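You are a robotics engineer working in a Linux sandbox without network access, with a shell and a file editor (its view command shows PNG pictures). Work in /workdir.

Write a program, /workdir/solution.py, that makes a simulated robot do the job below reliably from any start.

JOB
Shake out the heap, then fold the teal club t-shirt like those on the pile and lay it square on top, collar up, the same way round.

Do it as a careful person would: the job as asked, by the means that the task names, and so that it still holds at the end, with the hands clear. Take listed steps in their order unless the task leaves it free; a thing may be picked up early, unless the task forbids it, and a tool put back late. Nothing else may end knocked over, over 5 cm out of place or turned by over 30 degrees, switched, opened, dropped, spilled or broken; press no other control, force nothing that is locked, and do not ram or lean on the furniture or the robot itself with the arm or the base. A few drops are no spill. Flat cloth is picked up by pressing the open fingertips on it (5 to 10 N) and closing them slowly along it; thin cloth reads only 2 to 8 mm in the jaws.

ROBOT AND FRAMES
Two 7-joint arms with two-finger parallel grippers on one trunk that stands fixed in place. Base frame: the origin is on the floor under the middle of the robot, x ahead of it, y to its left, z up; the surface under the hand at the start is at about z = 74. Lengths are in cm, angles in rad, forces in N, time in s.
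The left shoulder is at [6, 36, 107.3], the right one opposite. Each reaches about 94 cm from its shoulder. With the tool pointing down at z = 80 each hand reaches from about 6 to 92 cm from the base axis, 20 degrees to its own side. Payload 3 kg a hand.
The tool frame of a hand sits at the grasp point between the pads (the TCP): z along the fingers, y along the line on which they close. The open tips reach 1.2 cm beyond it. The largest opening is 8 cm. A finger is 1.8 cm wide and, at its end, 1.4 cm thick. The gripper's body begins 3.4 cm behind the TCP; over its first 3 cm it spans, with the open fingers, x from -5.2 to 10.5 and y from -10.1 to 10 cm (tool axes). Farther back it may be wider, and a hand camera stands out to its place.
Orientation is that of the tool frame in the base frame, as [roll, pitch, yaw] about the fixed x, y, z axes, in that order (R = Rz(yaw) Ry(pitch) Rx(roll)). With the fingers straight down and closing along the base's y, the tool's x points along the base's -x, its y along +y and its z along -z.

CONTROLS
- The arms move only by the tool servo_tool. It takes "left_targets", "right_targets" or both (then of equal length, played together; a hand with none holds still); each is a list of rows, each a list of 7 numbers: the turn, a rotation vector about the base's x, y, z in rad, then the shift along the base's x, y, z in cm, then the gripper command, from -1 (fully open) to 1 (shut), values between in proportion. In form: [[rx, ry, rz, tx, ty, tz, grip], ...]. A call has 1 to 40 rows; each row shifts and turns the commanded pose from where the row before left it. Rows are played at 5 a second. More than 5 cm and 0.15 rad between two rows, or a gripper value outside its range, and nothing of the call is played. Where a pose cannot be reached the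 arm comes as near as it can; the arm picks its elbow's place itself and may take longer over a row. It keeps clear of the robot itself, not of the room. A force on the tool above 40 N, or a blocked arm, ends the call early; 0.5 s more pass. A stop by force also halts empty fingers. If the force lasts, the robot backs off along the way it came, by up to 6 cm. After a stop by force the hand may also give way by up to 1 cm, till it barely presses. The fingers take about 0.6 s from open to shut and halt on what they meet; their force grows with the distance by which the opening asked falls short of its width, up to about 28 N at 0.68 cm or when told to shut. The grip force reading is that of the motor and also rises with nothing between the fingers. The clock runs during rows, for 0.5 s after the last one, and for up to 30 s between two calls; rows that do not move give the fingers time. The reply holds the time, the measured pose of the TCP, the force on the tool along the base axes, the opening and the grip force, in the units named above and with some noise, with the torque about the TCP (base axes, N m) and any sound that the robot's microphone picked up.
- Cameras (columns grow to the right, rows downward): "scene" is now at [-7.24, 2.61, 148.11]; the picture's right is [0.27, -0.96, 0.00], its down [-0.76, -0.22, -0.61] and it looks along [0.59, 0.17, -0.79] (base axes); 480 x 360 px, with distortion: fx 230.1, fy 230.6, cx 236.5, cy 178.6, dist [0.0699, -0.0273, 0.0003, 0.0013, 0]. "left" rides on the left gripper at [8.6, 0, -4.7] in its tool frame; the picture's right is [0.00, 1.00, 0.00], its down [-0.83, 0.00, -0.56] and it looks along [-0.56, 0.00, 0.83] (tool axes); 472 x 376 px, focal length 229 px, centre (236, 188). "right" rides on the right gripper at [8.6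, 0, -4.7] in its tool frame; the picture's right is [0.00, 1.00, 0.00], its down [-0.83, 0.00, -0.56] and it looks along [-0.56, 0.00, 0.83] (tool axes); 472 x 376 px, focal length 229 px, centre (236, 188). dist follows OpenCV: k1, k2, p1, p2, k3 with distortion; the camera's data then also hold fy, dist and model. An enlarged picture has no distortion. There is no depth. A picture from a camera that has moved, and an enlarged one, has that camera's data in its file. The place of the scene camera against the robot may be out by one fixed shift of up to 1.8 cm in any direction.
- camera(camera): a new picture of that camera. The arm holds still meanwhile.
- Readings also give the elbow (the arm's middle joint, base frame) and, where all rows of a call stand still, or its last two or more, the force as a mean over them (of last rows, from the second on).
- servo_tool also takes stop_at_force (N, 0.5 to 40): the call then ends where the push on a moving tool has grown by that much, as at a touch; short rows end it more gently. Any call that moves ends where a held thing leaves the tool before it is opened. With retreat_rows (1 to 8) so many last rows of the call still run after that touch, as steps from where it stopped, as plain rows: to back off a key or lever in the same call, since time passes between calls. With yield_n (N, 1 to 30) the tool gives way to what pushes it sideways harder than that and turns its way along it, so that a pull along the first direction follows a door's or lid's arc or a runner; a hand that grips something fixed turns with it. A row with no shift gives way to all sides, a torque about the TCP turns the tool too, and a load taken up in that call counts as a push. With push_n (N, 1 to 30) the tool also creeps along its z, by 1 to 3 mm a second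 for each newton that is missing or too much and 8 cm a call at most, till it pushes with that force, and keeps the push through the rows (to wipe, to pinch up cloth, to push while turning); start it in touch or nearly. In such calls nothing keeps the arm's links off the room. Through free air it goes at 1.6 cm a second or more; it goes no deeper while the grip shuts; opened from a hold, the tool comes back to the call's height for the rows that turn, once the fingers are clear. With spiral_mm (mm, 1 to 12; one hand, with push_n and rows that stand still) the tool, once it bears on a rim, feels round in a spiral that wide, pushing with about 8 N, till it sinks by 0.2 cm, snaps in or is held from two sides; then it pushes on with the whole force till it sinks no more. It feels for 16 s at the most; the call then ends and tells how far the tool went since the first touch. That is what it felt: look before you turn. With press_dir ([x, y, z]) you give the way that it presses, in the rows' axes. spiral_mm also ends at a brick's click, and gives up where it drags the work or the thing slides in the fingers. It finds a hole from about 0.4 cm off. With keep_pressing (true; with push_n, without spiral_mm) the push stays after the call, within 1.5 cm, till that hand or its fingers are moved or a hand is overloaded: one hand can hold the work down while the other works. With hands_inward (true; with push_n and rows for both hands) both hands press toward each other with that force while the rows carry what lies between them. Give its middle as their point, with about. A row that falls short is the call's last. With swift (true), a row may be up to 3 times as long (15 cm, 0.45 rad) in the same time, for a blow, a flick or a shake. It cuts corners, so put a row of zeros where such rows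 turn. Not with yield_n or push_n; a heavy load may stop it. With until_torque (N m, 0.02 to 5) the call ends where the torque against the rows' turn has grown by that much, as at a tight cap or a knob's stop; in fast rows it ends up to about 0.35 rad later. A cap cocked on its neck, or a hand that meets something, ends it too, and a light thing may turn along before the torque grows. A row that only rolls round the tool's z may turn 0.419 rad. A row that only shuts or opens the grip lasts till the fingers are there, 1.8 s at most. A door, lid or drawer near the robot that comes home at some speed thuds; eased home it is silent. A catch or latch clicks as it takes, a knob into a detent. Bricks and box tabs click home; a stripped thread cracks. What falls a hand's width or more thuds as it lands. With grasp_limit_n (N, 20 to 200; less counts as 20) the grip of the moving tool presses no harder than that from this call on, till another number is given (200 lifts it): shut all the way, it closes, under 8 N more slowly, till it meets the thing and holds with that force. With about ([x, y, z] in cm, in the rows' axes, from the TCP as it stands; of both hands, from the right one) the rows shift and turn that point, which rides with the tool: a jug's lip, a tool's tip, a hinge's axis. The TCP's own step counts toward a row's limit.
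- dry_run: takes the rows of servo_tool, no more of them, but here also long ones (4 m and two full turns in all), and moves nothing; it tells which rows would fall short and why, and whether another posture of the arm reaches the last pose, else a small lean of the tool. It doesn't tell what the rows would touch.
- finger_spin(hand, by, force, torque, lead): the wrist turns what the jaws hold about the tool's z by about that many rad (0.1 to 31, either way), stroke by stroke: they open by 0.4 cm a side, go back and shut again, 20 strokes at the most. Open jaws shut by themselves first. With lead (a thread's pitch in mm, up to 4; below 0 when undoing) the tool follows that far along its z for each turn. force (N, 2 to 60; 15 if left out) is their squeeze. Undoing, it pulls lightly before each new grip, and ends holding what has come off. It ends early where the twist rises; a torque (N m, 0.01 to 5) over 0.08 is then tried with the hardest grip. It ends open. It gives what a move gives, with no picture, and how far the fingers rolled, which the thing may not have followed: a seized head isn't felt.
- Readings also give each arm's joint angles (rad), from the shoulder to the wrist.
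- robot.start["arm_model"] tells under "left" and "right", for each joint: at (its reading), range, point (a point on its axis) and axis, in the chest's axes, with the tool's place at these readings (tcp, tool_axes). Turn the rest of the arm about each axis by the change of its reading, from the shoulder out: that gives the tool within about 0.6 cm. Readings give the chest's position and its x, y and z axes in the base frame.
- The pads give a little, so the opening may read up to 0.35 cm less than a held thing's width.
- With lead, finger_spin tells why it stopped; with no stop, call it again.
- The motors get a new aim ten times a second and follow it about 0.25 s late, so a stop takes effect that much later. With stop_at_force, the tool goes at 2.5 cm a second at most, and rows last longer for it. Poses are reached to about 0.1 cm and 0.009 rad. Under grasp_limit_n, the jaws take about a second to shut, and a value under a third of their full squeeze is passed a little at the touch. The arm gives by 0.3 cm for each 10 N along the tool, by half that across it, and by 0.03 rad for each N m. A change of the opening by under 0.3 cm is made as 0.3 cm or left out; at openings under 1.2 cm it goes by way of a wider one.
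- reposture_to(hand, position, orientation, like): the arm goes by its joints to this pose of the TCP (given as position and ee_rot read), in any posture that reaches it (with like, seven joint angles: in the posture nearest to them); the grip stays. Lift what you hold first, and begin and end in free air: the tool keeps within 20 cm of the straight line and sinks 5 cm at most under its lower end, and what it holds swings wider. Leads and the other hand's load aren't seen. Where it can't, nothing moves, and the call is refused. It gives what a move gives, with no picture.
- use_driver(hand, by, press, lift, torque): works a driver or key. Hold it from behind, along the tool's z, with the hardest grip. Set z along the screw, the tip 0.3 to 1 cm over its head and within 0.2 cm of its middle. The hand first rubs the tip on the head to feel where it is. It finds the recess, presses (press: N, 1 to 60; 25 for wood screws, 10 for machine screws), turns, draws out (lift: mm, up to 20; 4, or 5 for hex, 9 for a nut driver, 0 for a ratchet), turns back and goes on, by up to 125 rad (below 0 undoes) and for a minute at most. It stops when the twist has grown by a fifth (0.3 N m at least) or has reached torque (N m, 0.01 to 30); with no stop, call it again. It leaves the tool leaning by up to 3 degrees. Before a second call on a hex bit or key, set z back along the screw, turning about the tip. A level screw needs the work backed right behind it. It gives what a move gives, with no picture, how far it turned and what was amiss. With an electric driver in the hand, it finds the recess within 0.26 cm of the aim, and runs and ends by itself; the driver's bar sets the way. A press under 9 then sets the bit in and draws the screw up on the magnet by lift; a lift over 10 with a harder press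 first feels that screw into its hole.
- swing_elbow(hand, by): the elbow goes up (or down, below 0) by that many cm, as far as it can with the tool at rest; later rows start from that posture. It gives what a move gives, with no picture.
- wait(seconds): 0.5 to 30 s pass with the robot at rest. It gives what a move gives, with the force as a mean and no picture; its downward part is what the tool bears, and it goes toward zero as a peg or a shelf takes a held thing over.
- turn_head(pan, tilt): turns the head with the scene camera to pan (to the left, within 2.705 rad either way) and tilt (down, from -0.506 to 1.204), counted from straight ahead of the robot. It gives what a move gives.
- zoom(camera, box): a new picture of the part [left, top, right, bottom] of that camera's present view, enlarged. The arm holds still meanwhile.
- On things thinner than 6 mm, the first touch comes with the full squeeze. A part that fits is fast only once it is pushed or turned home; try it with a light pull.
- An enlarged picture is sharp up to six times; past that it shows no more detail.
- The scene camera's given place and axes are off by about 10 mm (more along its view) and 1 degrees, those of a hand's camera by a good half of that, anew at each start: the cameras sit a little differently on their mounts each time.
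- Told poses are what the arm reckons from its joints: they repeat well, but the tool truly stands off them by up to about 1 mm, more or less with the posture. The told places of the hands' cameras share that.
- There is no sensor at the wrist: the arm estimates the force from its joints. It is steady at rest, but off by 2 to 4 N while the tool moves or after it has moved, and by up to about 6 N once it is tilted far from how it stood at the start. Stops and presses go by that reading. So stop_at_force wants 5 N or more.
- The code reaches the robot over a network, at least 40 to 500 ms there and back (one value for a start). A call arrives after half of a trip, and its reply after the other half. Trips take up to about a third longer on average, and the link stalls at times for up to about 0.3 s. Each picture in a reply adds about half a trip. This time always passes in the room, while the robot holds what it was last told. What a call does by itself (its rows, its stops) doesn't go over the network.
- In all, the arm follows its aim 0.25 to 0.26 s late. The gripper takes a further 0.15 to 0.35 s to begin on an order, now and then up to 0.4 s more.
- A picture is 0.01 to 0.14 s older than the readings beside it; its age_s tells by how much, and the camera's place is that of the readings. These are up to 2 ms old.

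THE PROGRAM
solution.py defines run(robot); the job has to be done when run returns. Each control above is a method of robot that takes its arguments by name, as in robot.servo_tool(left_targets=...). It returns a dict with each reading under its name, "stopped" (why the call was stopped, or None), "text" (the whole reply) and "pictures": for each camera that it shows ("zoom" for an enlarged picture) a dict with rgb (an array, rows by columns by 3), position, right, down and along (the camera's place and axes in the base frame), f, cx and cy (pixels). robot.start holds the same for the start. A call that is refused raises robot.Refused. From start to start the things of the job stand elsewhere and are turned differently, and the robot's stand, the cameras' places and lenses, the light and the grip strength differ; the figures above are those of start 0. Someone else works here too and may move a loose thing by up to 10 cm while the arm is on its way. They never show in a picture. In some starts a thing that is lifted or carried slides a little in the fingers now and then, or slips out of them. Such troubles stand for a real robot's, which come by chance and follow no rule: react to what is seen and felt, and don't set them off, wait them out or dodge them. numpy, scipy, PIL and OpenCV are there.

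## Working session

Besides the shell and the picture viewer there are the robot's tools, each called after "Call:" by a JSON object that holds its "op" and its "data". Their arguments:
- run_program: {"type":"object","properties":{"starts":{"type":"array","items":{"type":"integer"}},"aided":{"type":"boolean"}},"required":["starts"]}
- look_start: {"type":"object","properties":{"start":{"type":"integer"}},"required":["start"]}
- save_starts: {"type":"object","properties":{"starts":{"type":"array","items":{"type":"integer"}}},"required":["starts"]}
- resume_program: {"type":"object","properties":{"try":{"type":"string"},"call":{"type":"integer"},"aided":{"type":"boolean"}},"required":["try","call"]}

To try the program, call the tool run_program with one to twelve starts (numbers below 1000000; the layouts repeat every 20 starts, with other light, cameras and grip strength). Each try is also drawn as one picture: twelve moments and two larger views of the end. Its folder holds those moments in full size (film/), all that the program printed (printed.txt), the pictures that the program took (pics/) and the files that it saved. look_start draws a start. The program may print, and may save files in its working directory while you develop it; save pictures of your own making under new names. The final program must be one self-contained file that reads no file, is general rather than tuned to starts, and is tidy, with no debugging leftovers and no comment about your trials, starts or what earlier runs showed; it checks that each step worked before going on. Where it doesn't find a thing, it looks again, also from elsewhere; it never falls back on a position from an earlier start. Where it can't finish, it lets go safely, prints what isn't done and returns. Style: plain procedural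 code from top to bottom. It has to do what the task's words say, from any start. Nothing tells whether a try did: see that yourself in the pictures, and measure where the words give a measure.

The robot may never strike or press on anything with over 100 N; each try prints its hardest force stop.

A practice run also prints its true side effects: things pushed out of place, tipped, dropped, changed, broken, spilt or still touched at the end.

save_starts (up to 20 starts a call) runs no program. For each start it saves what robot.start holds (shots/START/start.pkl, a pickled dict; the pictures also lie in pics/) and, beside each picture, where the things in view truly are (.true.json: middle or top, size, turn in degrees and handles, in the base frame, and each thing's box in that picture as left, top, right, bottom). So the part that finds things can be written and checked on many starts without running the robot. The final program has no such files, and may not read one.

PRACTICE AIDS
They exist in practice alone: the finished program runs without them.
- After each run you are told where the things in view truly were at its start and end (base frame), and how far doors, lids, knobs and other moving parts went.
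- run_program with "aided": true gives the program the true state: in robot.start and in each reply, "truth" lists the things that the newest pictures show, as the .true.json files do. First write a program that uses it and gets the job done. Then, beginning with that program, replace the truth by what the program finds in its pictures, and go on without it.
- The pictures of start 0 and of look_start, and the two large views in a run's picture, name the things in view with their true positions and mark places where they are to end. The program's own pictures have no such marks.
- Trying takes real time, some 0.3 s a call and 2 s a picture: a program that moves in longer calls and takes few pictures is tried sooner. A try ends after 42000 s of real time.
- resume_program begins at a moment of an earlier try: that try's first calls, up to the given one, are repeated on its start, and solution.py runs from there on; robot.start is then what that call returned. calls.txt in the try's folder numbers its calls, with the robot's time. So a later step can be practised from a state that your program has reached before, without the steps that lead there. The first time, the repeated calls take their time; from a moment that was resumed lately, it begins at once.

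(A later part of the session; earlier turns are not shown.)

```bash
cd /workdir; sed -n 420,800p dev/sol.py
```

```text
        near = side = 0
        for picture in pictures:
            rgb, seen = sample(picture, at_height(points, TABLE_Z))
            warm = (rgb[..., 0] - rgb[..., 2]) / (rgb[..., 0] + rgb[..., 2] + 30)
            warm[~seen | teal(rgb)] = np.nan
            near = near + np.nansum(np.clip(warm[3:] - warm[:-3], -0.1, 0.15)[:70], 1)
            side = side + np.nansum(np.clip(warm[:, :-3] - warm[:, 3:], -0.05, 0.1), 0)
        nears.append(np.convolve(near, [1, 2, 1], "same"))
        sides.append(np.convolve(side * (left[:-3] > 30), [1, 2, 1], "same"))
    best = np.argmax(np.max(nears, 1) + 3 * np.max(sides, 1))
    return yaws[best], ahead[nears[best].argmax()] + 0.75, left[sides[best].argmax()] + 0.75


def lay_out(table_yaw, near, side):
    """Lay out the work place as near to the robot as the table and the arms allow."""
    forward, normal = heading(table_yaw), heading(table_yaw + 90)
    outline = [(near + a) * forward + (side + b) * normal
               for a, b in ((0, 1), (78, 1), (78, -118), (0, -118))]
    ends = [np.maximum((near + 3) * forward + (side - b) * normal, [NEAREST_X, -np.inf])
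            for b in (0, 72)]
    yaw = bearing(ends[0] - ends[1]) - 90
    to_wall = side - (ends[0] + 18 * heading(yaw)) @ normal
    table.update(mask=polygon_mask(outline), wall=(normal, side), yaw=yaw, ahead=heading(yaw),
                 left=heading(yaw + 90), corner=ends[0] + to_wall * heading(yaw + 90))
    note('table', table_yaw, outline[0].round(1), 'work', round(yaw, 1), table['corner'].round(1))  #D


def pile_patch(picture, yaw, z, margin):
    """The red of a rectangle round the pile's centre, in which the print stands out."""
    ahead, left = (np.arange(-half * SCALE, half * SCALE) / SCALE
                   for half in np.round([pile["length"] / 2, pile["width"] / 2]) + margin)
    points = ahead[:, None, None] * heading(yaw) + left[None, :, None] * heading(yaw + 90)
    return sample(picture, at_height(pile["centre"] + points, z))[0][..., 0].copy()


def find_pile(picture, z):
    """Find the top shirt of the pile: a teal rectangle with the print toward its folded end."""
    rgb = plan_view(picture, z)
    solid = sum(blobs(teal(rgb)), np.zeros(PLAN.shape[:2], np.uint8))
    for core in blobs(morph(solid, cv2.MORPH_OPEN, 12)):
        mask = morph(solid & morph(core, cv2.MORPH_DILATE, 6), cv2.MORPH_OPEN, 1)
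        centre, axes, size = rectangle(mask)
        motif = printed(rgb, mask)
        if area(mask) > max(500, 0.85 * size.prod()) and area(motif) > 30:
            ahead = axes[size.argmax()]
            put_pile(centre, bearing(ahead * np.sign((centre - PLAN[motif].mean(0)) @ ahead)))
            pile.update(z=z, length=size.max(), width=size.min(),
                        below_print=size.max() / 2 + pile_coordinates(PLAN[motif].mean(0))[0])
            pile.update(looks=pile_patch(picture, pile["yaw"], z, -2))
            return True
    return False


def find_top_shirt(picture, z):
    """The centre and the yaw of the folded shirt that lies on top of the pile, by its print."""
    fits = []
    for yaw in pile["yaw"] + np.arange(-30, 31):
        scores = cv2.matchTemplate(pile_patch(picture, yaw, z, 10), pile["looks"], cv2.TM_CCOEFF_NORMED)
        ahead, left = np.array(np.unravel_index(scores.argmax(), scores.shape)) / SCALE - 12
        fits.append((scores.max(), pile["centre"] + ahead * heading(yaw) + left * heading(yaw + 90), yaw))
    score, centre, yaw = max(fits, key=lambda fit: fit[0])
    note('top shirt', round(float(score), 2), pile_coordinates(centre).round(1), round(yaw - pile['yaw']))  #D
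    show('pile', plan_view(picture, z), pile_corners(0), centre)  #D
    if score < 0.5:
        raise Lost("no print shows on the pile")
    return centre, yaw


def pile_height(first, second):
    """The height at which two pictures of the pile from different places agree."""
    points = PLAN[polygon_mask(pile_corners(-2)) > 0][None, ::3]
    heights = np.arange(TABLE_Z, TABLE_Z + 16, 0.2)
    agreement = [np.corrcoef([sample(picture, at_height(points, z))[0][0, :, 0]
                              for picture in (first, second)])[0, 1] for z in heights]
    return heights[np.argmax(agreement)]


def find_shirt(picture, z=TABLE_Z + 0.5):
    """The plan view and the outline of the shirt where it lies on the table beside the pile."""
    rgb, eye, corners = plan_view(picture, z), np.asarray(picture["position"]), pile_corners(1.5)
    shadow = [eye[:2] + (corners - eye[:2]) * (eye[2] - z) / (eye[2] - level)
              for level in (TABLE_Z, pile["z"])]
    hidden = polygon_mask(cv2.convexHull(np.vstack(shadow).astype(np.float32))[:, 0])
    beside = (table["mask"] > 0) & (hidden == 0) & (pile_coordinates(PLAN)[..., 1] > 0)
    mask = morph(teal(rgb) & beside, cv2.MORPH_OPEN, 0.7)
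    pieces = blobs(morph(mask, cv2.MORPH_CLOSE, 1))
    if not pieces:
        raise Lost("the shirt is not in sight")
    return rgb, pieces[0]


def hanging_length(picture, top):
    """How far the shirt hangs down from this place."""
    drop, across = np.arange(0, top[2] - TABLE_Z, 1 / SCALE), np.arange(18, -18, -1 / SCALE)
    points = top - drop[:, None, None] * [0, 0, 1] + across[None, :, None] * [0, 1, 0]
    pieces = blobs(morph(teal(sample(picture, points)[0]), cv2.MORPH_CLOSE, 1.5))
    if not pieces:
        raise Lost("nothing hangs from the hand")
    rows = min((np.nonzero(piece)[0] for piece in pieces[:2]), key=np.mean)
    return rows.max() / SCALE


def depth_map(mask):
    """For each pixel, how far inside the outline it lies; below 0 outside."""
    inside, outside = (cv2.distanceTransform(part, cv2.DIST_L2, 5) for part in (mask, 1 - mask))
    return (inside - outside + 0.5 - mask) / SCALE


def probes(corners):
    """Points on and just inside a part of the shirt's outline, and how far inside they are."""
    points, depths = [], []
    for start, end in zip(corners, corners[1:]):
        along = unit(end - start)
        for distance in np.arange(1.5, np.linalg.norm(end - start) - 1, 2):
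            for depth in (0, 1.2):
                points.append(start + distance * along + depth * np.array([-along[1], along[0]]))
                depths.append(depth)
    return np.array(points), np.array(depths)


def look_up(depth, places):
    columns, rows = np.moveaxis(to_pixels(places), -1, 0)
    return map_coordinates(depth, [rows, columns], order=1, mode="nearest")


def mismatch(depth, places, wanted):
    return np.minimum(abs(look_up(depth, places) - wanted), 3).mean(-1)


def refine(depth, corners, pose):
    """The pose near this one that best fits a part of the outline, and its mean error."""
    points, wanted = probes(corners)
    fit = minimize(lambda trial: mismatch(depth, on_shirt(trial, points), wanted), pose,
                   method="Nelder-Mead", options={"initial_simplex": pose + 2 * np.eye(4, 3),
                                                  "xatol": 0.05, "fatol": 0.005})
    return fit.x, fit.fun


def match(depth, corners, yaws):
    """Search the table for a part of the shirt's outline."""
    points, wanted = probes(corners)
    places = PLAN[::6, ::6][depth[::6, ::6] > -3]
    fits = []
    for yaw in yaws:
        turned = on_shirt(np.array([0, 0, yaw]), points)
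        origins = places - turned.mean(0)
        errors = mismatch(depth, origins[:, None] + turned, wanted)
        fits.append((errors.min(), *origins[errors.argmin()], yaw))
    return min((refine(depth, corners, np.array(fit[1:])) for fit in sorted(fits)[:4]),
               key=lambda fit: fit[1])


def corner_of(mask, direction):
    """The point of an outline that sticks out most in a direction, and the way inward from it."""
    disc = cv2.getStructuringElement(cv2.MORPH_ELLIPSE, (14 * SCALE + 1,) * 2).astype(np.float32)
    bluntness = cv2.filter2D(mask.astype(np.float32), -1, disc / disc.sum())
    points = PLAN[mask > 0]
    tip = points[np.argmax(points @ direction - 35 * bluntness[mask > 0])]
    return tip, unit(points[np.linalg.norm(points - tip, axis=1) < 6].mean(0) - tip)


def find_sleeve(mask):
    """The tip of what looks most like a sleeve on the far side, and the way inward from it."""
    depth, fits = depth_map(mask), []
    for side, yaws in ((1, range(-70, 61, 8)), (-1, range(130, 261, 8))):
        pose, error = match(depth, (SLEEVE * [side, 1])[::side], yaws)
        tip, inside = on_shirt(pose, np.array([SLEEVE_TIP, SLEEVE_TIP + [-6, 1]]) * [side, 1])
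        fits.append((error, tip, unit(inside - tip)))
    return min(fits, key=lambda fit: fit[0])[1:]


def hem_lies_far(picture):
    """Whether the laid down shirt ends in a straight edge as wide as its hem."""
    rgb, mask = find_shirt(picture)
    ahead = table_coordinates(PLAN[mask > 0])[:, 0]
    show('scene', rgb)  #D
    note('far', ahead.max().round(), np.count_nonzero(ahead > ahead.max() - 12) / SCALE ** 2 / 12)  #D
    return ahead.max() > 33 and area(ahead > ahead.max() - 12) > 12 * 33


def find_strip(picture):
    """Measure the shirt with its sides folded in: its pose, its length, its near and far edge
    at STRIP_ROWS, and the place of its print."""
    rgb, mask = find_shirt(picture, TABLE_Z + 1.2)
    centre, axes, size = rectangle(mask)
    up = axes[size.argmax()] * np.sign(axes[size.argmax()][1])
    pose = np.array([*(centre + up * size.max() / 2), bearing(up) - 90])
    across, down = np.moveaxis(shirt_coordinates(pose, PLAN), -1, 0)
    cuts = [across[(mask > 0) & (abs(down - row) < 2)] for row in STRIP_ROWS]
    motif = printed(rgb, mask)
    show('strip', rgb)  #D
    if min(map(len, cuts)) == 0 or area(motif) < 30:
        raise Lost("the sides did not fold")
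    edges = np.array([(cut.min(), cut.max()) for cut in cuts])
    return pose, size.max(), edges, (across[motif].mean(), down[motif].mean())


# ---------------------------------------------------------------- shaking out

def look_down(robot, place, z, yaw=0):
    """A picture from the right hand, above a place at height z."""
    move(robot, {"right": [(*(place + 2 * heading(yaw)), z + 37, yaw, *(-20 * heading(yaw)), OPEN)]})
    picture = photo(robot, "right")
    return {**picture, "position": picture["position"] + camera_shift}


def measure_pile(robot, place):
    """Look for the pile from above a place, and measure it; tell whether that worked."""
    z = TABLE_Z + 4
    if not find_pile(look_down(robot, place, z + 3), z):
        return False
    aside, turned, above = (look_down(robot, pile["centre"] + [0, offset], z, yaw)
                            for offset, yaw in ((18, 0), (0, 180), (0, 0)))
    z = pile_height(aside, above)
    if not find_pile(above, z):
        return False
    # With the hand turned round, the camera errs the opposite way.
    shift = (find_top_shirt(turned, z)[0] - pile["centre"]) / 2
    if np.linalg.norm(shift) > 2.2:
        return False
    camera_shift[:2] = shift
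    put_pile(pile["centre"] + shift, pile["yaw"])
    return True


def survey(robot):
    """Measure the table and the pile with the hand cameras."""
    move(robot, {hand: [LOOKOUT[hand]] for hand in HANDS})
    lay_out(*find_table([photo(robot, hand) for hand in HANDS]))
    places = [(46, -32), (50, -50), (50, -12), (66, -32)] * 2
    if not any(measure_pile(robot, place) for place in places):
        raise Lost("the pile was not found")
    note('pile', {k: np.round(v, 1).tolist() for k, v in pile.items() if k not in ('ahead', 'left', 'looks')}, 'free', round(free_width(), 1))  #D
    pickle.dump((table, pile, camera_shift), open('state.pkl', 'wb'))  #D
    act(robot.turn_head, pan=0.1, tilt=0.5)


def overview(robot):
    if np.linalg.norm(position("left") - LOOKOUT["left"][:3]) > 1:
        move(robot, {"left": [LOOKOUT["left"]]})
    return photo(robot, "left")


def grab_middle(robot, heights):
    """Close the jaws on the middle of the shirt at these heights in turn, till they hold it;
    tell with which hand."""
    for height in heights:
        rgb, mask = find_shirt(overview(robot), TABLE_Z + 0.8 * height)
        x, y = PLAN.reshape(-1, 2)[(depth_map(mask) - 0.1 * abs(PLAN[..., 1] - 5)).argmax()]
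        show('heap', rgb, (x, y))  #D
        hand = "right" if y < 19 and np.linalg.norm(outward("right", (x, y))) < 72 else "left"
        yaw = -60 * SIDE[hand]
        move(robot, {OTHER[hand]: [STANDBY[OTHER[hand]]],
                     hand: [(x, y - 15 * (hand == "right"), 105, yaw, 0, 0, OPEN)]})
        if height:
            down = (x, y, TABLE_Z + height, yaw, 0, 0)
            move(robot, {hand: [(x, y, 96, yaw, 0, 0), down, down] + [(*down, SHUT)] * 5})
        else:
            pinch(robot, {hand: (x, y, yaw, 0, 0)}, opening=7)
        if holds(hand):
            return hand
        withdraw(robot, [hand])
    raise Lost("the shirt could not be gripped")


def grab_from_pile(robot):
    """Take the shirt off the pile with the right hand."""
    x, y = pile["centre"] + [6, 4]
    move(robot, {"left": [STANDBY["left"]]})
    if not pinch(robot, {"right": (x, y, 60, 0, 0)}, level=pile["z"] + 1):
        raise Lost("the shirt was found neither on the table nor on the pile")
    move(robot, {"right": [raised("right", 6), carrying("right", x, y + 6, pile["z"] + 35)]}, step=5)


def pick_up(robot):
    """Take the shirt from wherever it lies by one of its ends; tell which hand holds that."""
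    try:
        spread = area(find_shirt(overview(robot))[1])
    except Lost:
        spread = 0
    note('spread', spread)  #D
    if spread > 100:
        hand = grab_middle(robot, (7, 4, 0, 0, 0) if spread < 1100 else (0, 0, 0))
    else:
        hand = "right"
        grab_from_pile(robot)
    take_lowest(robot, hand)
    return OTHER[hand]


def hang(robot, hand):
    """Let the shirt hang from this hand alone, shake it, and tell how long it hangs."""
    other = OTHER[hand]
    top = carrying(hand, *((55, 3) if hand == "left" else (47, 15)), 161)
    halfway = carrying(hand, 55, 10 * SIDE[hand], 112)
    if jaws[other] == SHUT:
        beside = carrying(other, 55, 20 * SIDE[other], 114)
        move(robot, {hand: [halfway], other: [beside] + [(*beside, OPEN)] * 3}, step=8)
        move(robot, {hand: [top], other: [STANDBY[other]]}, step=8)
    else:
        move(robot, {hand: [halfway, top], other: [STANDBY[other]]}, step=8)
    shake(robot, [hand])
    swinging = [hanging_length(photo(robot, "scene"), position(hand)) for _ in range(4)]
    note('   swing', swinging)  #D
    return np.clip(np.mean(swinging), 38, 77)


def trail(robot, hand, length):
    """Draw the hanging shirt's lowest part over the table, so that its tip lies straight."""
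    z, other = TABLE_Z + length, OTHER[hand]
    start, end = ((52, -10), (56, 33)) if hand == "left" else ((47, 18), (49, -26))
    closer = (52, 19 * SIDE[other] + 4, 106, INWARD[other], 0, 0, OPEN)
    move(robot, {hand: [carrying(hand, *start, min(z + 10, 157)), carrying(hand, *end, z - 22)],
                 other: [STANDBY[other], closer]}, step=7)
    check_hold([hand])


def take_tip(robot, hand):
    """Pinch the end of the shirt that points to this hand's side."""
    for inset in (2.0, 3.5):
        rgb, mask = find_shirt(photo(robot, hand))
        tip, inward = corner_of(mask, np.array([0, SIDE[hand]]))
        yaw = INWARD[hand] + np.clip(bearing(inward) - INWARD[hand], -40, 40)
        x, y = tip + inset * inward
        show('tip', rgb, tip, (x, y))  #D
        if pinch(robot, {hand: (x, y, yaw, 0, 0)}, opening=6, press=False):
            return
        move(robot, {hand: [(*raised(hand, 8), OPEN),
                            (x, y + 15 * SIDE[hand], 106, INWARD[hand], 0, 0)]})
    raise Lost("the tip of the shirt could not be pinched")


def take_lowest(robot, hand):
    """Hang the shirt from one hand and take its lowest point with the other; tell how far apart
    the two holds are."""
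    length = hang(robot, hand)
    note('hang', hand, length, 'true', truly(hand))  #D
    trail(robot, hand, length)
    take_tip(robot, OTHER[hand])
    return length


def stretch(robot, gap, guess):
    """Lift the shirt between both hands, draw it taut and shake it; tell how it is held."""
    hold = line(gap, guess - 6)
    between = {hand: (58, 8 + 0.3 * guess * SIDE[hand], 112, hold[hand][1], 0, 0) for hand in HANDS}
    move(robot, {hand: [between[hand], station(hold, hand, 36, 64, 35)] for hand in HANDS}, step=8)
    for _ in range(2):
        check_hold(HANDS)
        slack = np.array(now["left_ft_force"])
        move(robot, {"right": [station(line(gap, guess + 12), "right", 36, 64, 35)]},
             step=1, stop_at_force=5)
        note('stretch', round(guess, 1), '->', np.linalg.norm(position("left") - position("right")).round(1), (now['left_ft_force'] - slack).round(1), now['right_ft_force'])  #D
        if (slack - now["left_ft_force"])[1] > 1.2:
            break
    hold = line(gap, np.linalg.norm(position("left") - position("right")) - 2.5)
    carry(robot, hold, [(36, 64, 35)])
    shake(robot, HANDS)
    note('   holds', truly('left'), truly('right'))  #D
    return hold


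def pinch_corner(robot, hand, tip, inward):
    place = tip + 4 * inward
    out = outward(hand, place)
    lean = np.clip((np.linalg.norm(out) - 76) * 4, 0, 15)
    return pinch(robot, {hand: (*place, bearing(-inward), *(-lean * inward))}, opening=4.5)


def take_hem_corner(robot):
    """Move the right hand from its sleeve to the hem corner on its side."""
    for _ in range(2):
        withdraw(robot, ["right"])
        move(robot, {"right": [(60, -8, *LOOKOUT["right"][2:])]})
        rgb, mask = find_shirt(photo(robot, "right"))
        tip, inward = corner_of(mask, heading(table["yaw"] - 35))
        show('hem', rgb, tip)  #D
        if pinch_corner(robot, "right", tip, inward):
            return
    raise Lost("the hem corner could not be pinched")
```

```bash
cd /workdir; sed -n 800,1200p dev/sol.py
```

```text
def take_sleeve(robot):
    """Pinch a sleeve of the lying shirt with the left hand."""
    for _ in range(2):
        rgb, mask = find_shirt(overview(robot))
        tip, inward = find_sleeve(mask)
        show('sleeve', rgb, tip)  #D
        if tip[1] < 0:
            move(robot, {"right": [ASIDE]})
        if pinch_corner(robot, "left", tip, inward):
            return
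        withdraw(robot, ["left"])
    raise Lost("the sleeve could not be pinched")


def take_shoulder(robot):
    """Move the left hand to the far shoulder, if that lies spread out on the same side of the
    shirt as the hem corner in the right hand."""
    for opening in (5, 7):
        withdraw(robot, ["left"])
        rgb, mask = find_shirt(overview(robot))
        pose, error = match(depth_map(mask), UPPER, range(-70, -9, 5))
        hem = np.linalg.norm(on_shirt(pose, HEM_CORNER) - position("right")[:2])
        show('diagonal', rgb, on_shirt(pose, probes(UPPER)[0]), position('right')[:2])  #D
        note('diagonal', round(error, 2), round(hem, 1), pose.round())  #D
        if error > 0.65 or hem > 20 or not holds("right"):
            return False
        if pinch(robot, {"left": (*on_shirt(pose, SHOULDER_HOLD), pose[2] + 90, 0, 0)}, opening):
            return True
    raise Lost("the shoulder could not be pinched")


def take_side(robot, hand):
    """Bring the hands to a shoulder and the hem corner below it, from a hold anywhere.

    What hangs lowest from a sleeve is the opposite hem corner, or else the other sleeve. Laid
    down by a sleeve and that hem corner, the shirt shows its other shoulder spread out.
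    """
    span = take_lowest(robot, hand)
    for _ in range(7):
        carry(robot, stretch(robot, 10, span), [(51, 53, 40), (4, 11, -22)], step=7)
        if hem_lies_far(photo(robot, "scene")):
            take_hem_corner(robot)
            span = 76
        elif take_shoulder(robot):
            return stretch(robot, collar_gap() + SHOULDER_HOLD[1], 62)
        else:
            move(robot, {"right": [(*on_table(5, 8 - free_width()), 84, 90, -20, -15)]})
            withdraw(robot, ["right"])
            take_sleeve(robot)
            span = take_lowest(robot, "left")
    raise Lost("the shirt did not hang out")


def collar_gap():
    """How far from the wall the collar of the laid out shirt is to be."""
    room = free_width() - LENGTH
    return max(room / 2, room - 3)


def lay_flat(robot, hold):
    """Swing the hanging shirt out and draw it over the table toward the robot."""
    carry(robot, hold, [(62, 62, 55), (30, 31, 10), (0.5, 4.5, -22)])
    withdraw(robot, HANDS)


def take_line(robot, upper, lower, ends, least=0):
    """Pinch the flat shirt at two points of its far side and lift it; tell how it is held."""
    normal, distance = table["wall"]
    down = ends[0][1] + max(on_shirt(upper, ends[0]) @ normal + 7.5 - distance, 0)
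    left, right = on_shirt(upper, (ends[0][0], down)), on_shirt(lower, ends[1])
    places = {"left": (*left, upper[2] + 90, 0, 0), "right": (*right, lower[2] + 90, 0, -10)}
    if not pinch_layers(robot, places, 5, least):
        raise Lost("the side could not be pinched")
    unwrinkled = ends[1][1] - down - 1.2
    hold = line(collar_gap() + down, max(np.linalg.norm(left - right) + 0.5, unwrinkled))
    move(robot, {hand: [raised(hand, 6), station(hold, hand, 30, 30, 0),
                        station(hold, hand, 30, 60, 20)] for hand in HANDS}, step=7)
    check_hold(HANDS)
    return hold


def turn_print_up(robot):
    """Turn the laid out shirt over till it lies flat with its print up; tell the poses of its
    upper and its lower part, and the place of the print."""
    for tolerance in (1, 1.5, 1.5, 1.5):
        rgb, mask = find_shirt(overview(robot))
        depth, motif = depth_map(mask), printed(rgb, mask)
        pose = match(depth, OUTLINE, range(-28, 29, 4))[0]
        (upper, upper_error), (lower, lower_error) = (refine(depth, part, pose) for part in (UPPER, LOWER))
        twist = abs(upper[2] - lower[2])
        show('flat', rgb, on_shirt(upper, probes(UPPER)[0]), on_shirt(lower, probes(LOWER)[0]))  #D
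        note('flat', round(upper_error, 2), round(lower_error, 2), upper.round(1), lower.round(1), 'print', area(motif))  #D
        if upper_error > 1.1 or lower_error > 1.1 or twist > 35:
            break
        if max(upper_error / 0.7, lower_error / 0.3, twist / 8) < tolerance and area(motif) > 25:
            return upper, lower, PLAN[motif].mean(0)
        insets = HEM_CORNER - np.arange(2, 7, 0.5)[:, None]
        on_cloth = look_up(depth, on_shirt(lower, insets)) > 1.6
        hold = take_line(robot, upper, lower, (SHOULDER_HOLD, insets[on_cloth.argmax()]))
        shake(robot, HANDS)
        lay_flat(robot, hold)
    raise Lost("the shirt does not lie flat")


# ---------------------------------------------------------------- folding

def lay_folded(robot, hold):
    """Lay down a shirt that hangs from its far fold line: first its lower flap toward the robot,
    then the body back over it. The upper flap goes under the body by itself."""
    width = pile["width"] - 0.5
    turn, fold = width + np.array([0.7, -1.8]), np.array([6.3, 3.5])

    def both(ahead, height, lean):
        return np.transpose(np.broadcast_arrays(ahead, height, [lean] * 2))

    carry(robot, hold, [both(29, turn + 25, 10)] * 4 + [both(-1, turn, -25)], step=3.5)
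    carry(robot, hold, [both(5.8, turn - 2.8, -20), both(fold + 0.65 * width, 8, -20),
                        both(fold + width - 4, 4, -25)], step=3.5)
    carry(robot, hold, [both(fold + width - 1, 3, -27)], step=1.5)
    photo(robot, 'right')  #D
    set_grip(robot, HANDS, AJAR)
    move(robot, {hand: [station(hold, hand, far + 4, 3.5, -27)]
                 for hand, far in zip(HANDS, fold + width)}, step=2)
    withdraw(robot, HANDS)


def fold_sides(robot, upper, lower, motif):
    """Fold both sides under, to the width of the pile. Where the front has crept to the far side,
    the fold follows it along the shoulder."""
    creep = np.clip(shirt_coordinates(upper, motif)[0] - 1.5, 0, 3)
    note('creep', creep)  #D
    half = pile["width"] / 2
    ends = (half + 0.2 + creep, 6.2 + creep / 2), (half - 1, LENGTH - 2)
    lay_folded(robot, take_line(robot, upper, lower, ends, TWO_LAYERS))


def abreast(centre, z, yaw, lean, splay):
    """Way points for two hands side by side that face along a yaw. Their fingers lean ahead,
    and by the splay toward each other."""
    sides = {hand: SIDE[hand] * heading(yaw + 90) for hand in HANDS}
    return {hand: (*(centre + (ABREAST / 2 + 0.3) * side), z, yaw + INWARD[hand],
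                   *(lean * heading(yaw) - splay * side)) for hand, side in sides.items()}


def move_abreast(robot, stations, step):
    points = [abreast(*entry) for entry in stations]
    return move(robot, {hand: [point[hand] for point in points] for hand in HANDS}, step)


def over_pile(back, height, lean, splay):
    """A station over the pile, counted from the middle of its collar edge."""
    centre = pile["centre"] + (pile["length"] / 2 - back) * pile["ahead"]
    return centre, pile["z"] + height, pile["yaw"], lean, splay


def take_half_line(robot):
    """Check the strip that the side folds left, and pinch all its layers at both ends of its
    half line."""
    move(robot, {"left": [(33, 36, 112, 0, 0, 0)], "right": [(50, -5, 114, 0, -20, 0)]})
    middle = on_table(19, -collar_gap() - LENGTH / 2 - 6)
    pose, length, edges, motif = find_strip(look_down(robot, middle, TABLE_Z + 4))
    excess, off_middle = edges[:, 1] - edges[:, 0] - pile["width"], motif[0] - edges[1:4].mean()
    note('strip len', round(length, 1), 'near', table_coordinates(on_shirt(pose, np.c_[edges[:, 0], STRIP_ROWS]))[:, 0].round(1), 'excess', excess.round(1), 'off', round(off_middle, 1))  #D
    if excess.max() > 1 or excess.min() < -4 or abs(off_middle) > 2.5 or abs(length - LENGTH) > 6:
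        raise Lost("the sides are not folded evenly")
    across, down = edges[len(edges) // 2].mean(), motif[1] + pile["below_print"] + 0.4
    left, right = on_shirt(pose, [(across - ABREAST / 2, down), (across + ABREAST / 2, down)])
    yaw = pose[2]
    cramped = np.clip((29.5 - np.linalg.norm(outward("left", left))) * 2.8, -8, 10)
    stretched = np.clip((np.linalg.norm(outward("right", right)) - 78) * 3, -6, 15)
    places = {"left": (*left, yaw, *(-cramped * heading(yaw))),
              "right": (*right, yaw + 180, *(stretched * heading(yaw)))}
    move(robot, {"right": [(*(right + [2, -12]), 95, yaw + 180, 0, 0)]})
    if not pinch_layers(robot, places, 7, FOUR_LAYERS):
        raise Lost("the half line could not be pinched")


def lay_on_pile(robot):
    """Lift the strip by its half line, turn its upper half away from the robot, and lay it on
    the pile from the collar to the fold. The splay keeps the hanging side folds from opening."""
    left, right = position("left")[:2], position("right")[:2]
    middle, yaw = (left + right) / 2, bearing(right - left)
    lifting = [(middle + [1, -3], TABLE_Z + 20, yaw + 88, 20, 10),
               (middle + [6, -14], TABLE_Z + 36, yaw + 70, 25, 24),
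               ((58, -10), pile["z"] + 41, 40, 20, 30), over_pile(8, 41, 30, 30), over_pile(-4, 40, 40, 30)]
    laying = [over_pile(-4, 40, 40, 30)] * 4 + [
        over_pile(-4, 36, 40, 30), over_pile(4, 31, 30, 30), over_pile(21, 13, 0, 20),
        over_pile(pile["length"] - 4, 4.5, -20, 8)]
    for stations, step in ((lifting, 4), (laying, 3)):
        arrived = move_abreast(robot, stations, step)
        photo(robot, 'scene')  #D
        check_hold(HANDS)
        if not arrived:
            raise Lost("the arms were held up")
    set_grip(robot, HANDS, AJAR)
    move_abreast(robot, [over_pile(pile["length"], height, -25, 8) for height in (5, 14)], step=3)
    move(robot, {"left": [(42, -15, 106, -70, 0, 0, OPEN)], "right": [ASIDE]})
    reposture(robot, "left")


def check_pile(robot):
    """See that the shirt lies square on the pile, no wider than that, with nothing sticking out."""
    picture = look_down(robot, pile["centre"], pile["z"])
    centre, yaw = find_top_shirt(picture, pile["z"] + 2)
    mask = blobs(teal(plan_view(picture, pile["z"] + 2)) & (beyond_pile(PLAN) < 12))[0]
    ahead, left = pile_coordinates(PLAN[mask > 0]).T
    rows = np.arange(3 - pile["length"] / 2, pile["length"] / 2 - 5)
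    cuts = [left[abs(ahead - row) < 0.5] for row in rows]
    sides = np.array([(cut.max(initial=0), -cut.min(initial=0)) for cut in cuts])
    bulge = sides - np.polyval(np.polyfit(rows, sides, 1), rows[:, None])
    placed(mask, centre, yaw, bulge.max(), sides.sum(1).max() - pile["width"])  #D
    if abs(pile_coordinates(centre)).max() > 2.2 or abs(yaw - pile["yaw"]) > 5.5:
        raise Lost("the shirt does not lie square on the pile")
    if beyond_pile(PLAN[mask > 0]).max() > 1.9 or bulge.max() > 1.3:
        raise Lost("the shirt sticks out from the pile")
    if sides.sum(1).max() > pile["width"] + 2.3:
        raise Lost("the shirt is wider than the pile")


def set_down(robot):
    """After a mishap, part the hands, and put down what is held in the middle of the work place."""
    keeper = next((hand for hand in reversed(HANDS) if holds(hand)), None)
    set_grip(robot, [hand for hand in HANDS if hand != keeper], OPEN)
    paths = {}
    for hand in HANDS:
        x, y, z, yaw = whereabouts(hand)[:4]
        y = np.clip(y, 10, 35) if hand == "left" else np.clip(y, -40, -15)
        paths[hand] = [raised(hand, 8 * (z < 100)), (np.clip(x, 45, 60), y, np.clip(z, 110, 125), yaw, 0, 0)]
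    with suppress(Lost):
        move(robot, paths, step=5)
    reposture(robot, "left")
    if keeper:
        y = 8 + 5 * SIDE[keeper]
        move(robot, {OTHER[keeper]: [STANDBY[OTHER[keeper]]]})
        move(robot, {keeper: [carrying(keeper, 52, y, z) for z in (115, TABLE_Z + 12)]}, step=7)
        withdraw(robot, [keeper])
    withdraw(robot, ["right"])


def fold_shirt(robot):
    lay_flat(robot, take_side(robot, pick_up(robot)))
    fold_sides(robot, *turn_print_up(robot))
    put_pile(*find_top_shirt(look_down(robot, pile["centre"], pile["z"]), pile["z"]))
    take_half_line(robot)
    lay_on_pile(robot)
    check_pile(robot)


def run(robot):
    now.update(robot.start)
    jaws.update(left=OPEN, right=OPEN)
    try:
        survey(robot)
    except Lost as trouble:
        print(f"The shirt is not folded: {trouble}.")
        return
    for attempt in range(ATTEMPTS):
        try:
            fold_shirt(robot)
            note('DONE')  #D
            print("The shirt lies folded on the pile.")
            return
        except (Lost, robot.Refused) as trouble:
            note('LOST', trouble, 't', now['t'])  #D
            print(f"Attempt {attempt + 1} failed: {trouble}.")
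        with suppress(Lost):
            set_down(robot)
        if now["t"] > PATIENCE:
            break
    set_grip(robot, HANDS, OPEN)
    print("The shirt does not lie neatly folded on the pile.")
```

```bash
cd /workdir; cat dev/tail.py; echo ------; cat dev/t_col.py; echo ------; cat dev/tc.py; echo -----; cat dev/hi.py; echo ----; cat dev/off.py; echo ----; cat dev/t_chk.py; cat dev/ed.py; ls runs | tail -30
```

```text
# ---- development wrapper ----
import contextlib, time, sys, traceback, pickle
TRUTH = {}
COUNT = [0]
T_LIMIT, T_MAX, VERBOSE = 650, 800, False


def truly(hand):
    th = TRUTH.get('teal club t-shirt')
    return th and np.linalg.norm(np.array(th['own_corners'] + [th['neck']]) - position(hand), axis=1).round().astype(int).tolist()


def note(*a):
    global T_LIMIT
    if a[0] == 'flat':
        T_LIMIT = max(T_LIMIT, min(now['t'] + 130, T_MAX))
    if str(a[0]).split()[0] in ('LOST', 'PLACED', 'calls', 'DONE') or 'Error' in str(a[0]) and 'time limit' not in str(a[0]) or VERBOSE:
        print(*a, file=sys.__stdout__, flush=True)
    print('  #', *a, flush=True)


def show(name, im, *pts):
    im = np.ascontiguousarray(np.clip(im, 0, 255).astype(np.uint8))
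    for p, c in zip(pts, [(255, 0, 0), (255, 255, 0), (0, 0, 255), (255, 0, 255)] * 3):
        for q in np.reshape(p, (-1, 2)):
            cv2.circle(im, tuple(int(v) for v in to_pixels(q)), 2 if np.size(p) < 40 else 0, c, -1)
    cv2.imwrite(f'd{COUNT[0]:03d}_{name}.png', im[..., ::-1])


def hook(*a):
    pass


def placed(mask, centre, yaw, bulge, wide):
    pc = pile_coordinates(PLAN[mask > 0]); L, W = pile['length'] / 2, pile['width'] / 2
    cuts = [pc[abs(pc[:, 0] - a) < 2.5, 1] for a in (-14, -6, 2, 7, 12)]
    note('PLACED print', pile_coordinates(centre).round(1), round(yaw - pile['yaw']), 'far %.1f near %.1f' % (pc[:, 0].max() - L, -pc[:, 0].min() - L),
         'left', np.round([c.max() - W for c in cuts], 1), 'right', np.round([-c.min() - W for c in cuts], 1), 'bulge %.1f wide %.1f' % (bulge, wide), 't', now['t'])
    if TRUTH: note('truth', TRUTH['teal club t-shirt'])


def rel():
    th = TRUTH['teal club t-shirt']; c = np.array(th['own_corners'] + [th['neck']]); l, r = position('left'), position('right')
    u = unit(l - r); q = (c - (l + r) / 2) @ np.array([u, np.cross(u, [0, 0, 1]), [0, 0, 1]]).T
    return ' '.join('(%5.1f %5.1f %5.1f)' % tuple(v) for v in q)


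class Spy:
    def __init__(self, robot):
        self.robot, self.start, self.Refused = robot, robot.start, robot.Refused

    def __getattr__(self, name):
        def call(**kw):
            t = time.time()
            r = getattr(self.robot, name)(**kw)
            COUNT[0] += 1
            who = '/'.join(f.name for f in traceback.extract_stack()[-6:-1] if f.name not in ('run', 'job', 'move', 'play', 'act', '<module>'))
            n = len(kw.get('left_targets') or kw.get('right_targets') or [])
            s = f"[{COUNT[0]}] {name} {who} rows {n} real {time.time()-t:.0f} t {r.get('t')} {r.get('stopped') or ''}"
            if name not in ('camera', 'zoom', 'dry_run', 'turn_head'):
                for h in ('left', 'right'):
                    s += f"\n     {h[0]} {np.round(r[h+'_position'],1)} w {r[h+'_width']} F {r[h+'_ft_force']} elb {np.round(r[h+'_elbow'])} q {np.round(r[h+'_joint angles'],2)}"
            for th in r.get('truth') or []:
                TRUTH[th['name']] = th
                if 'teal' in th['name']:
                    s += f"\n     TRUE {th['own_corners']} neck {th['neck']} open {th['lies_open']} top {th['top_z']}"
            print(s, flush=True)
            return r
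        return call


job = run


def run(robot):
    t = time.time()
    with contextlib.redirect_stdout(open('log.txt', 'w')):
        try:
            job(Spy(robot))
        except Exception:
            note(traceback.format_exc()[-400:])
        note('calls', COUNT[0], 'sim', now.get('t'), 'real', round(time.time() - t))
------
from hi import *
from scipy.ndimage import map_coordinates
def collar(p,pose,z,k=8,dbg=None):
    u=np.arange(-16,16,1/k); dd=np.arange(-4,16,1/k)
    pts=G['on_shirt'](pose,np.stack(np.meshgrid(u,dd),-1)); rgb=G['sample'](p,G['at_height'](pts,z))[0]
    g=np.log(cv2.GaussianBlur(rgb[...,1]+rgb[...,2],(0,0),1.0)+10)
    best=[]
    for a,b in ((8.0,8),(8.5,8),(9,8),(7.5,8),(9.5,8)):
        th=np.radians(np.arange(-70,71,2.5)); P=np.c_[a*np.sin(th),1+b*np.cos(th)]; N=np.c_[b*np.sin(th),a*np.cos(th)]; N/=np.linalg.norm(N,axis=1)[:,None]
        S=np.stack(np.meshgrid(np.arange(-6,6.1,.125),np.arange(-3,4,.125)),-1).reshape(-1,2)
        def at(o): q=(S[:,None]+P+o*N+[16,4])*k; return map_coordinates(g,[q[...,1],q[...,0]],order=1,mode='nearest')
        c=at(0); r=np.clip(np.minimum(at(.4),at(-.4))-c,-.04,.04).mean(1); best.append((r.max(),*S[r.argmax()],a,P))
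    b=max(best,key=lambda x:x[0])
    if dbg is not None:
        im=np.clip((rgb-np.median(rgb,(0,1)))*3+110,0,255).astype(np.uint8)[...,::-1].copy(); im=cv2.resize(im,None,fx=2,fy=2)
        for q in ((b[4]+b[1:3]+[16,4])*k*2)[::4]: cv2.circle(im,tuple(int(v) for v in q),2,(0,0,255),-1)
        dbg.append(im)
    return b[:4]
if __name__=='__main__':
  ims=[];lab=[]
  for d in sorted(glob.glob('runs/02[36]_start*')):
    for n,who,f,T in list(shots(d)):
        if 'check_pile' in who:
            p=geo.load(f); p['position']=p['position']+G['camera_shift']; P=G['pile']
            pose=np.array([*(P['centre']+P['length']/2*P['ahead']),P['yaw']-90])
            r=collar(p,pose,P['z']+2,dbg=ims); lab.append(d[5:].replace('_start','/'))
            nk=G['shirt_coordinates'](pose,T[4,:2])
            print(d[5:],'score %.3f u %.1f d %.1f a %.1f | true %.1f %.1f'%(*r,*nk))
  mont(ims,6,320,200,labels=lab)
------
import sys,re,glob,json,numpy as np,pickle
for d in sys.argv[1:]:
    s=int(re.search(r'start(\d+)',d).group(1))%20; T=None
    for f in glob.glob(f'/workdir/shots/{s}/pics/*.true.json'):
        for t in json.load(open(f))['things']:
            if 'folded' in t['name'] and t['centre'][2]>76: T=t
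    if not T: continue
    pile=pickle.load(open(d+'/state.pkl','rb'))[1]
    a=np.radians(T['yaw']+90); R=np.array([[np.cos(a),np.sin(a)],[-np.sin(a),np.cos(a)]])
    for l in open(d+'/log.txt'):
        if '# truth' in l:
            t=eval(l[l.index('{'):]); loc=lambda p:((np.array(p)[...,:2]-T['centre'][:2])@R.T).round(1).tolist()
            print(d[5:],'est',loc(pile['centre']),'%.1f z %.1f'%(pile['yaw']-T['yaw']-90,pile['z']),'L %.1f W %.1f'%(pile['length'],pile['width']),'| mid',loc(t['centre']),'corners',loc(t['corners']),'neck',loc(t['neck']),'hem',loc(t['own_corners'][:2]),'top',t['top_z'])
-----
from off import *
import json
def truth(d):
    s=int(re.search(r'start(\d+)',d).group(1))%20
    for f in glob.glob(f'/workdir/shots/{s}/pics/*.true.json'):
        for t in json.load(open(f))['things']:
            if 'folded' in t['name'] and t['centre'][2]>76: return t
    return {'centre':[*(G['pile']['centre']+[.5,0]),77],'yaw':G['pile']['yaw']-90}
def hi(d,f,z,k=10):
    p=geo.load(f); p['position']=p['position']+G['camera_shift']; T=truth(d); yaw=T['yaw']+90
    a=np.arange(22,-22,-1/k); l=np.arange(19,-19,-1/k)
    pts=np.array(T['centre'][:2])+a[:,None,None]*G['heading'](yaw)+l[None,:,None]*G['heading'](yaw+90)
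    im=G['sample'](p,G['at_height'](pts,z))[0]; im=np.clip(im*110/np.median(im[150:300,100:280,1]),0,255).astype(np.uint8)[...,::-1].copy()
    cv2.rectangle(im,(int(4.7*k),int(3.4*k)),(int(33.3*k),int(40.6*k)),(0,0,255),1); return im
if __name__=='__main__':
    ims=[];lab=[]
    for d in sys.argv[2:]:
        pre=d.endswith('-'); d=d.rstrip('-'); S=list(shots(d))
        for n,who,f,T in S:
            if (who=='fold_shirt/look_down/photo' if pre else 'check_pile' in who):
                ims.append(hi(d,f,G['pile']['z']+(0 if pre else 2))); lab.append(d[5:]+' %d'%n)
                if pre: break
    mont(ims,int(sys.argv[1]),380,440,labels=lab)
----
"""offline access to a run's state and pictures"""
import sys; sys.path.insert(0,'/workdir/dev')
import numpy as np, cv2, traceback, glob, re, geo
from mont import mont
G={'traceback':traceback,'T_LIMIT':1e9,'note':lambda *a:None,'show':lambda *a:None,'truly':lambda h:None,'V':0}
exec(compile(open('/workdir/dev/sol.py').read(),'sol','exec'),G)
def shots(d):
    import pickle
    t,p,c=pickle.load(open(d+'/state.pkl','rb')); G['table'].update(t); G['pile'].update(p); G['camera_shift'][:]=c
    fs=[f for f in sorted(glob.glob(d+'/pics/*.png')) if '/000_' not in f]; L=open(d+'/log.txt').read().split('\n'); k=0
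    for i,l in enumerate(L):
        m=re.match(r'\[(\d+)\] (camera|zoom) (\S+)',l)
        if m:
            t=re.search(r'TRUE (\[\[.*\]\]) neck (\[.*?\])',L[i+1])
            yield int(m.group(1)),m.group(3),fs[k],(np.array(eval(t.group(1))+[eval(t.group(2))]) if t else None); k+=1
def draw(rgb,*pts):
    im=np.ascontiguousarray(np.clip(rgb,0,255).astype(np.uint8))
    for p,c in zip(pts,[(255,0,0),(255,255,0),(0,0,255),(255,0,255)]*3):
        for q in np.reshape(p,(-1,2)): cv2.circle(im,tuple(int(v) for v in G['to_pixels'](q)),3 if np.size(p)<12 else 1,c,-1)
    return im[...,::-1]
----
from off import *
G['placed']=lambda m,c,y,b,w: print('  bulge %.1f wide %.1f'%(b,w))
for d in sorted(glob.glob('runs/023_start*')):
    for n,who,f,T in shots(d):
        p=geo.load(f)
        if 'check_pile' in who:
            p['position']=p['position']+G['camera_shift']; G['look_down']=lambda *a:p; print(d,end='')
            try: G['check_pile'](None)
            except G['Lost'] as e: print('    ',e)
        if 'turn_print_up' in who and d.endswith(('t1','t16')):
            G['overview']=lambda r:p
            def tl(r,u,l,ends,least=0): print('   line',ends); raise G['Lost']('x')
            G['take_line']=tl
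            try: G['fold_sides'](None,*G['turn_print_up'](None))
            except G['Lost'] as e: pass
import re
P='/workdir/dev/sol.py'
def sub(old,new):
    s=open(P).read(); assert s.count(old)==1,(s.count(old),old); open(P,'w').write(s.replace(old,new))
def fn(name,new):
    s=open(P).read(); a=s.index(f'def {name}('); m=re.search(r'\n\n\n(?=\S)',s[a:]); b=a+m.start() if m else len(s.rstrip())
    open(P,'w').write(s[:a]+new.strip('\n')+s[b:] if new else s[:a]+s[b+3:])
023_start1
023_start10
023_start12
023_start14
023_start15
023_start16
023_start17
023_start2
023_start3
023_start4
023_start8
023_start9
024_start16
024_start3
024_start9
025_start29
025_start5
025_start9
026_start17
026_start20
026_start23
026_start25
026_start26
026_start27
026_start31
026_start33
026_start36
026_start38
026_start39
026_start9
```

```bash
cd /workdir; python3 dev/hi.py 5 runs/026_start17- runs/026_start*; python3 dev/tc.py runs/026_start*; grep -h "strip len\|creep\|PLACED" runs/026_start33/log.txt runs/026_start38/log.txt
```

```text
026_start17 est [-0.3, -0.1] 0.0 z 78.0 L 35.5 W 28.1 | mid [-1.9, 0.3] corners [[14.1, -13.0], [14.5, 15.1], [-17.7, 13.2], [-17.2, -13.4]] neck [14.8, 0.3] hem [[12.7, 5.5], [14.2, -8.3]] top 82.5
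026_start20 est [-0.5, -0.1] 1.1 z 77.4 L 34.9 W 27.8 | mid [-1.1, 0.5] corners [[14.5, -14.0], [16.0, 12.8], [-17.5, 12.5], [-16.0, -13.2]] neck [17.0, 1.9] hem [[11.6, 6.1], [13.8, -6.4]] top 82.2
026_start23 est [-0.5, -0.3] 0.5 z 77.6 L 34.9 W 27.7 | mid [-1.3, 0.2] corners [[15.7, -14.1], [15.6, 13.4], [-16.6, 12.8], [-16.4, -13.3]] neck [16.9, -0.7] hem [[10.0, 4.2], [11.3, -4.2]] top 82.2
026_start25 est [-0.5, -0.1] 0.1 z 76.6 L 35.0 W 27.9 | mid [-1.4, -0.2] corners [[14.4, -15.2], [14.6, 11.3], [-17.4, 13.1], [-17.5, -12.4]] neck [16.0, -2.0] hem [[13.6, 6.2], [13.6, -8.6]] top 82.4
026_start25 est [-0.5, -0.1] 0.1 z 76.6 L 35.0 W 27.9 | mid [-1.8, 0.3] corners [[14.1, -14.4], [14.8, 13.1], [-18.1, 12.2], [-17.6, -13.1]] neck [15.8, 0.0] hem [[13.2, 5.4], [13.1, -5.8]] top 81.5
026_start26 est [-0.4, 0.0] -0.8 z 78.4 L 34.8 W 27.7 | mid [-2.3, 1.0] corners [[14.1, -12.7], [14.8, 13.9], [-16.4, 14.1], [-16.9, -12.1]] neck [14.9, 1.9] hem [[10.6, 6.0], [9.0, -7.0]] top 83.0
026_start27 est [-0.6, -0.0] 0.2 z 77.0 L 34.5 W 27.6 | mid [-1.7, 0.3] corners [[15.4, -12.8], [15.0, 13.6], [-17.9, 12.7], [-16.5, -12.5]] neck [15.5, 2.1] hem [[12.7, 5.5], [13.5, -3.9]] top 81.5
026_start31 est [-0.5, -0.0] 0.1 z 76.2 L 35.6 W 28.2 | mid [-2.4, 0.6] corners [[11.5, -14.8], [11.9, 16.2], [-18.8, 12.9], [-18.7, -13.0]] neck [14.5, 1.2] hem [[14.0, 8.6], [14.5, -8.9]] top 81.7
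026_start31 est [-0.5, -0.0] 0.1 z 76.2 L 35.6 W 28.2 | mid [-2.3, 0.1] corners [[12.6, -13.6], [12.7, 15.2], [-18.3, 12.2], [-18.6, -11.8]] neck [13.9, -0.3] hem [[11.7, 3.0], [13.8, -9.4]] top 81.9
026_start33 est [-0.6, -0.0] 1.0 z 78.0 L 34.7 W 27.5 | mid [-1.5, 0.9] corners [[14.2, -11.9], [15.6, 13.7], [-17.3, 12.3], [-16.6, -13.0]] neck [15.4, 3.7] hem [[13.2, 6.5], [11.2, -5.0]] top 82.3
026_start36 est [-0.6, 0.0] 1.0 z 77.4 L 34.7 W 27.5 | mid [-1.1, 0.4] corners [[14.0, -14.2], [15.3, 12.5], [-17.5, 12.5], [-16.7, -13.3]] neck [16.4, 0.7] hem [[11.8, 4.7], [14.6, -7.2]] top 82.0
026_start38 est [-0.4, -0.1] 1.0 z 77.4 L 34.2 W 27.2 | mid [-1.4, 1.3] corners [[15.4, -10.1], [14.0, 15.2], [-17.6, 12.3], [-15.9, -13.2]] neck [15.9, 4.5] hem [[12.5, 5.1], [13.0, -4.6]] top 81.6
026_start39 est [-0.5, -0.1] 0.0 z 77.8 L 34.7 W 27.5 | mid [-1.3, 0.4] corners [[13.3, -14.8], [15.7, 13.3], [-17.1, 12.8], [-16.5, -12.2]] neck [16.4, 0.9] hem [[11.8, 4.8], [14.6, -6.6]] top 82.5
026_start9 est [-0.5, -0.2] 1.9 z 76.8 L 35.0 W 28.0 | mid [-1.4, -0.1] corners [[14.3, -13.7], [14.0, 13.3], [-17.9, 12.7], [-16.6, -13.6]] neck [15.8, 2.0] hem [[13.4, 6.0], [13.6, -6.4]] top 81.8
  # creep 0.0
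  # strip len 69.0 near [7.2 6.3 5.8 5.4 5.2 5.  5.2] excess [-1.8 -1.6 -1.6 -1.5 -1.3 -1.4 -1.7] off 1.1
  # PLACED print [ 0.8 -0.2] 2 far 0.0 near -0.2 left [-0.6  0.4  0.9  0.9  0.6] right [-0.6 -0.6 -0.9 -0.6 -0.6] bulge 0.4 wide 0.3 t 268.7
  # creep 0.7253771211609785
  # strip len 68.1 near [7.9 7.  6.7 6.6 6.1 5.8 5.8] excess [-1.9 -1.5 -1.8 -2.2 -2.2 -2.2 -2.6] off 0.2
  # PLACED print [0.4 1. ] 4 far 0.4 near 0.4 left [0.1 1.1 1.9 1.9 1.6] right [-1.1 -1.1 -0.9 -0.6 -0.6] bulge 0.5 wide 1.0 t 231.0
```

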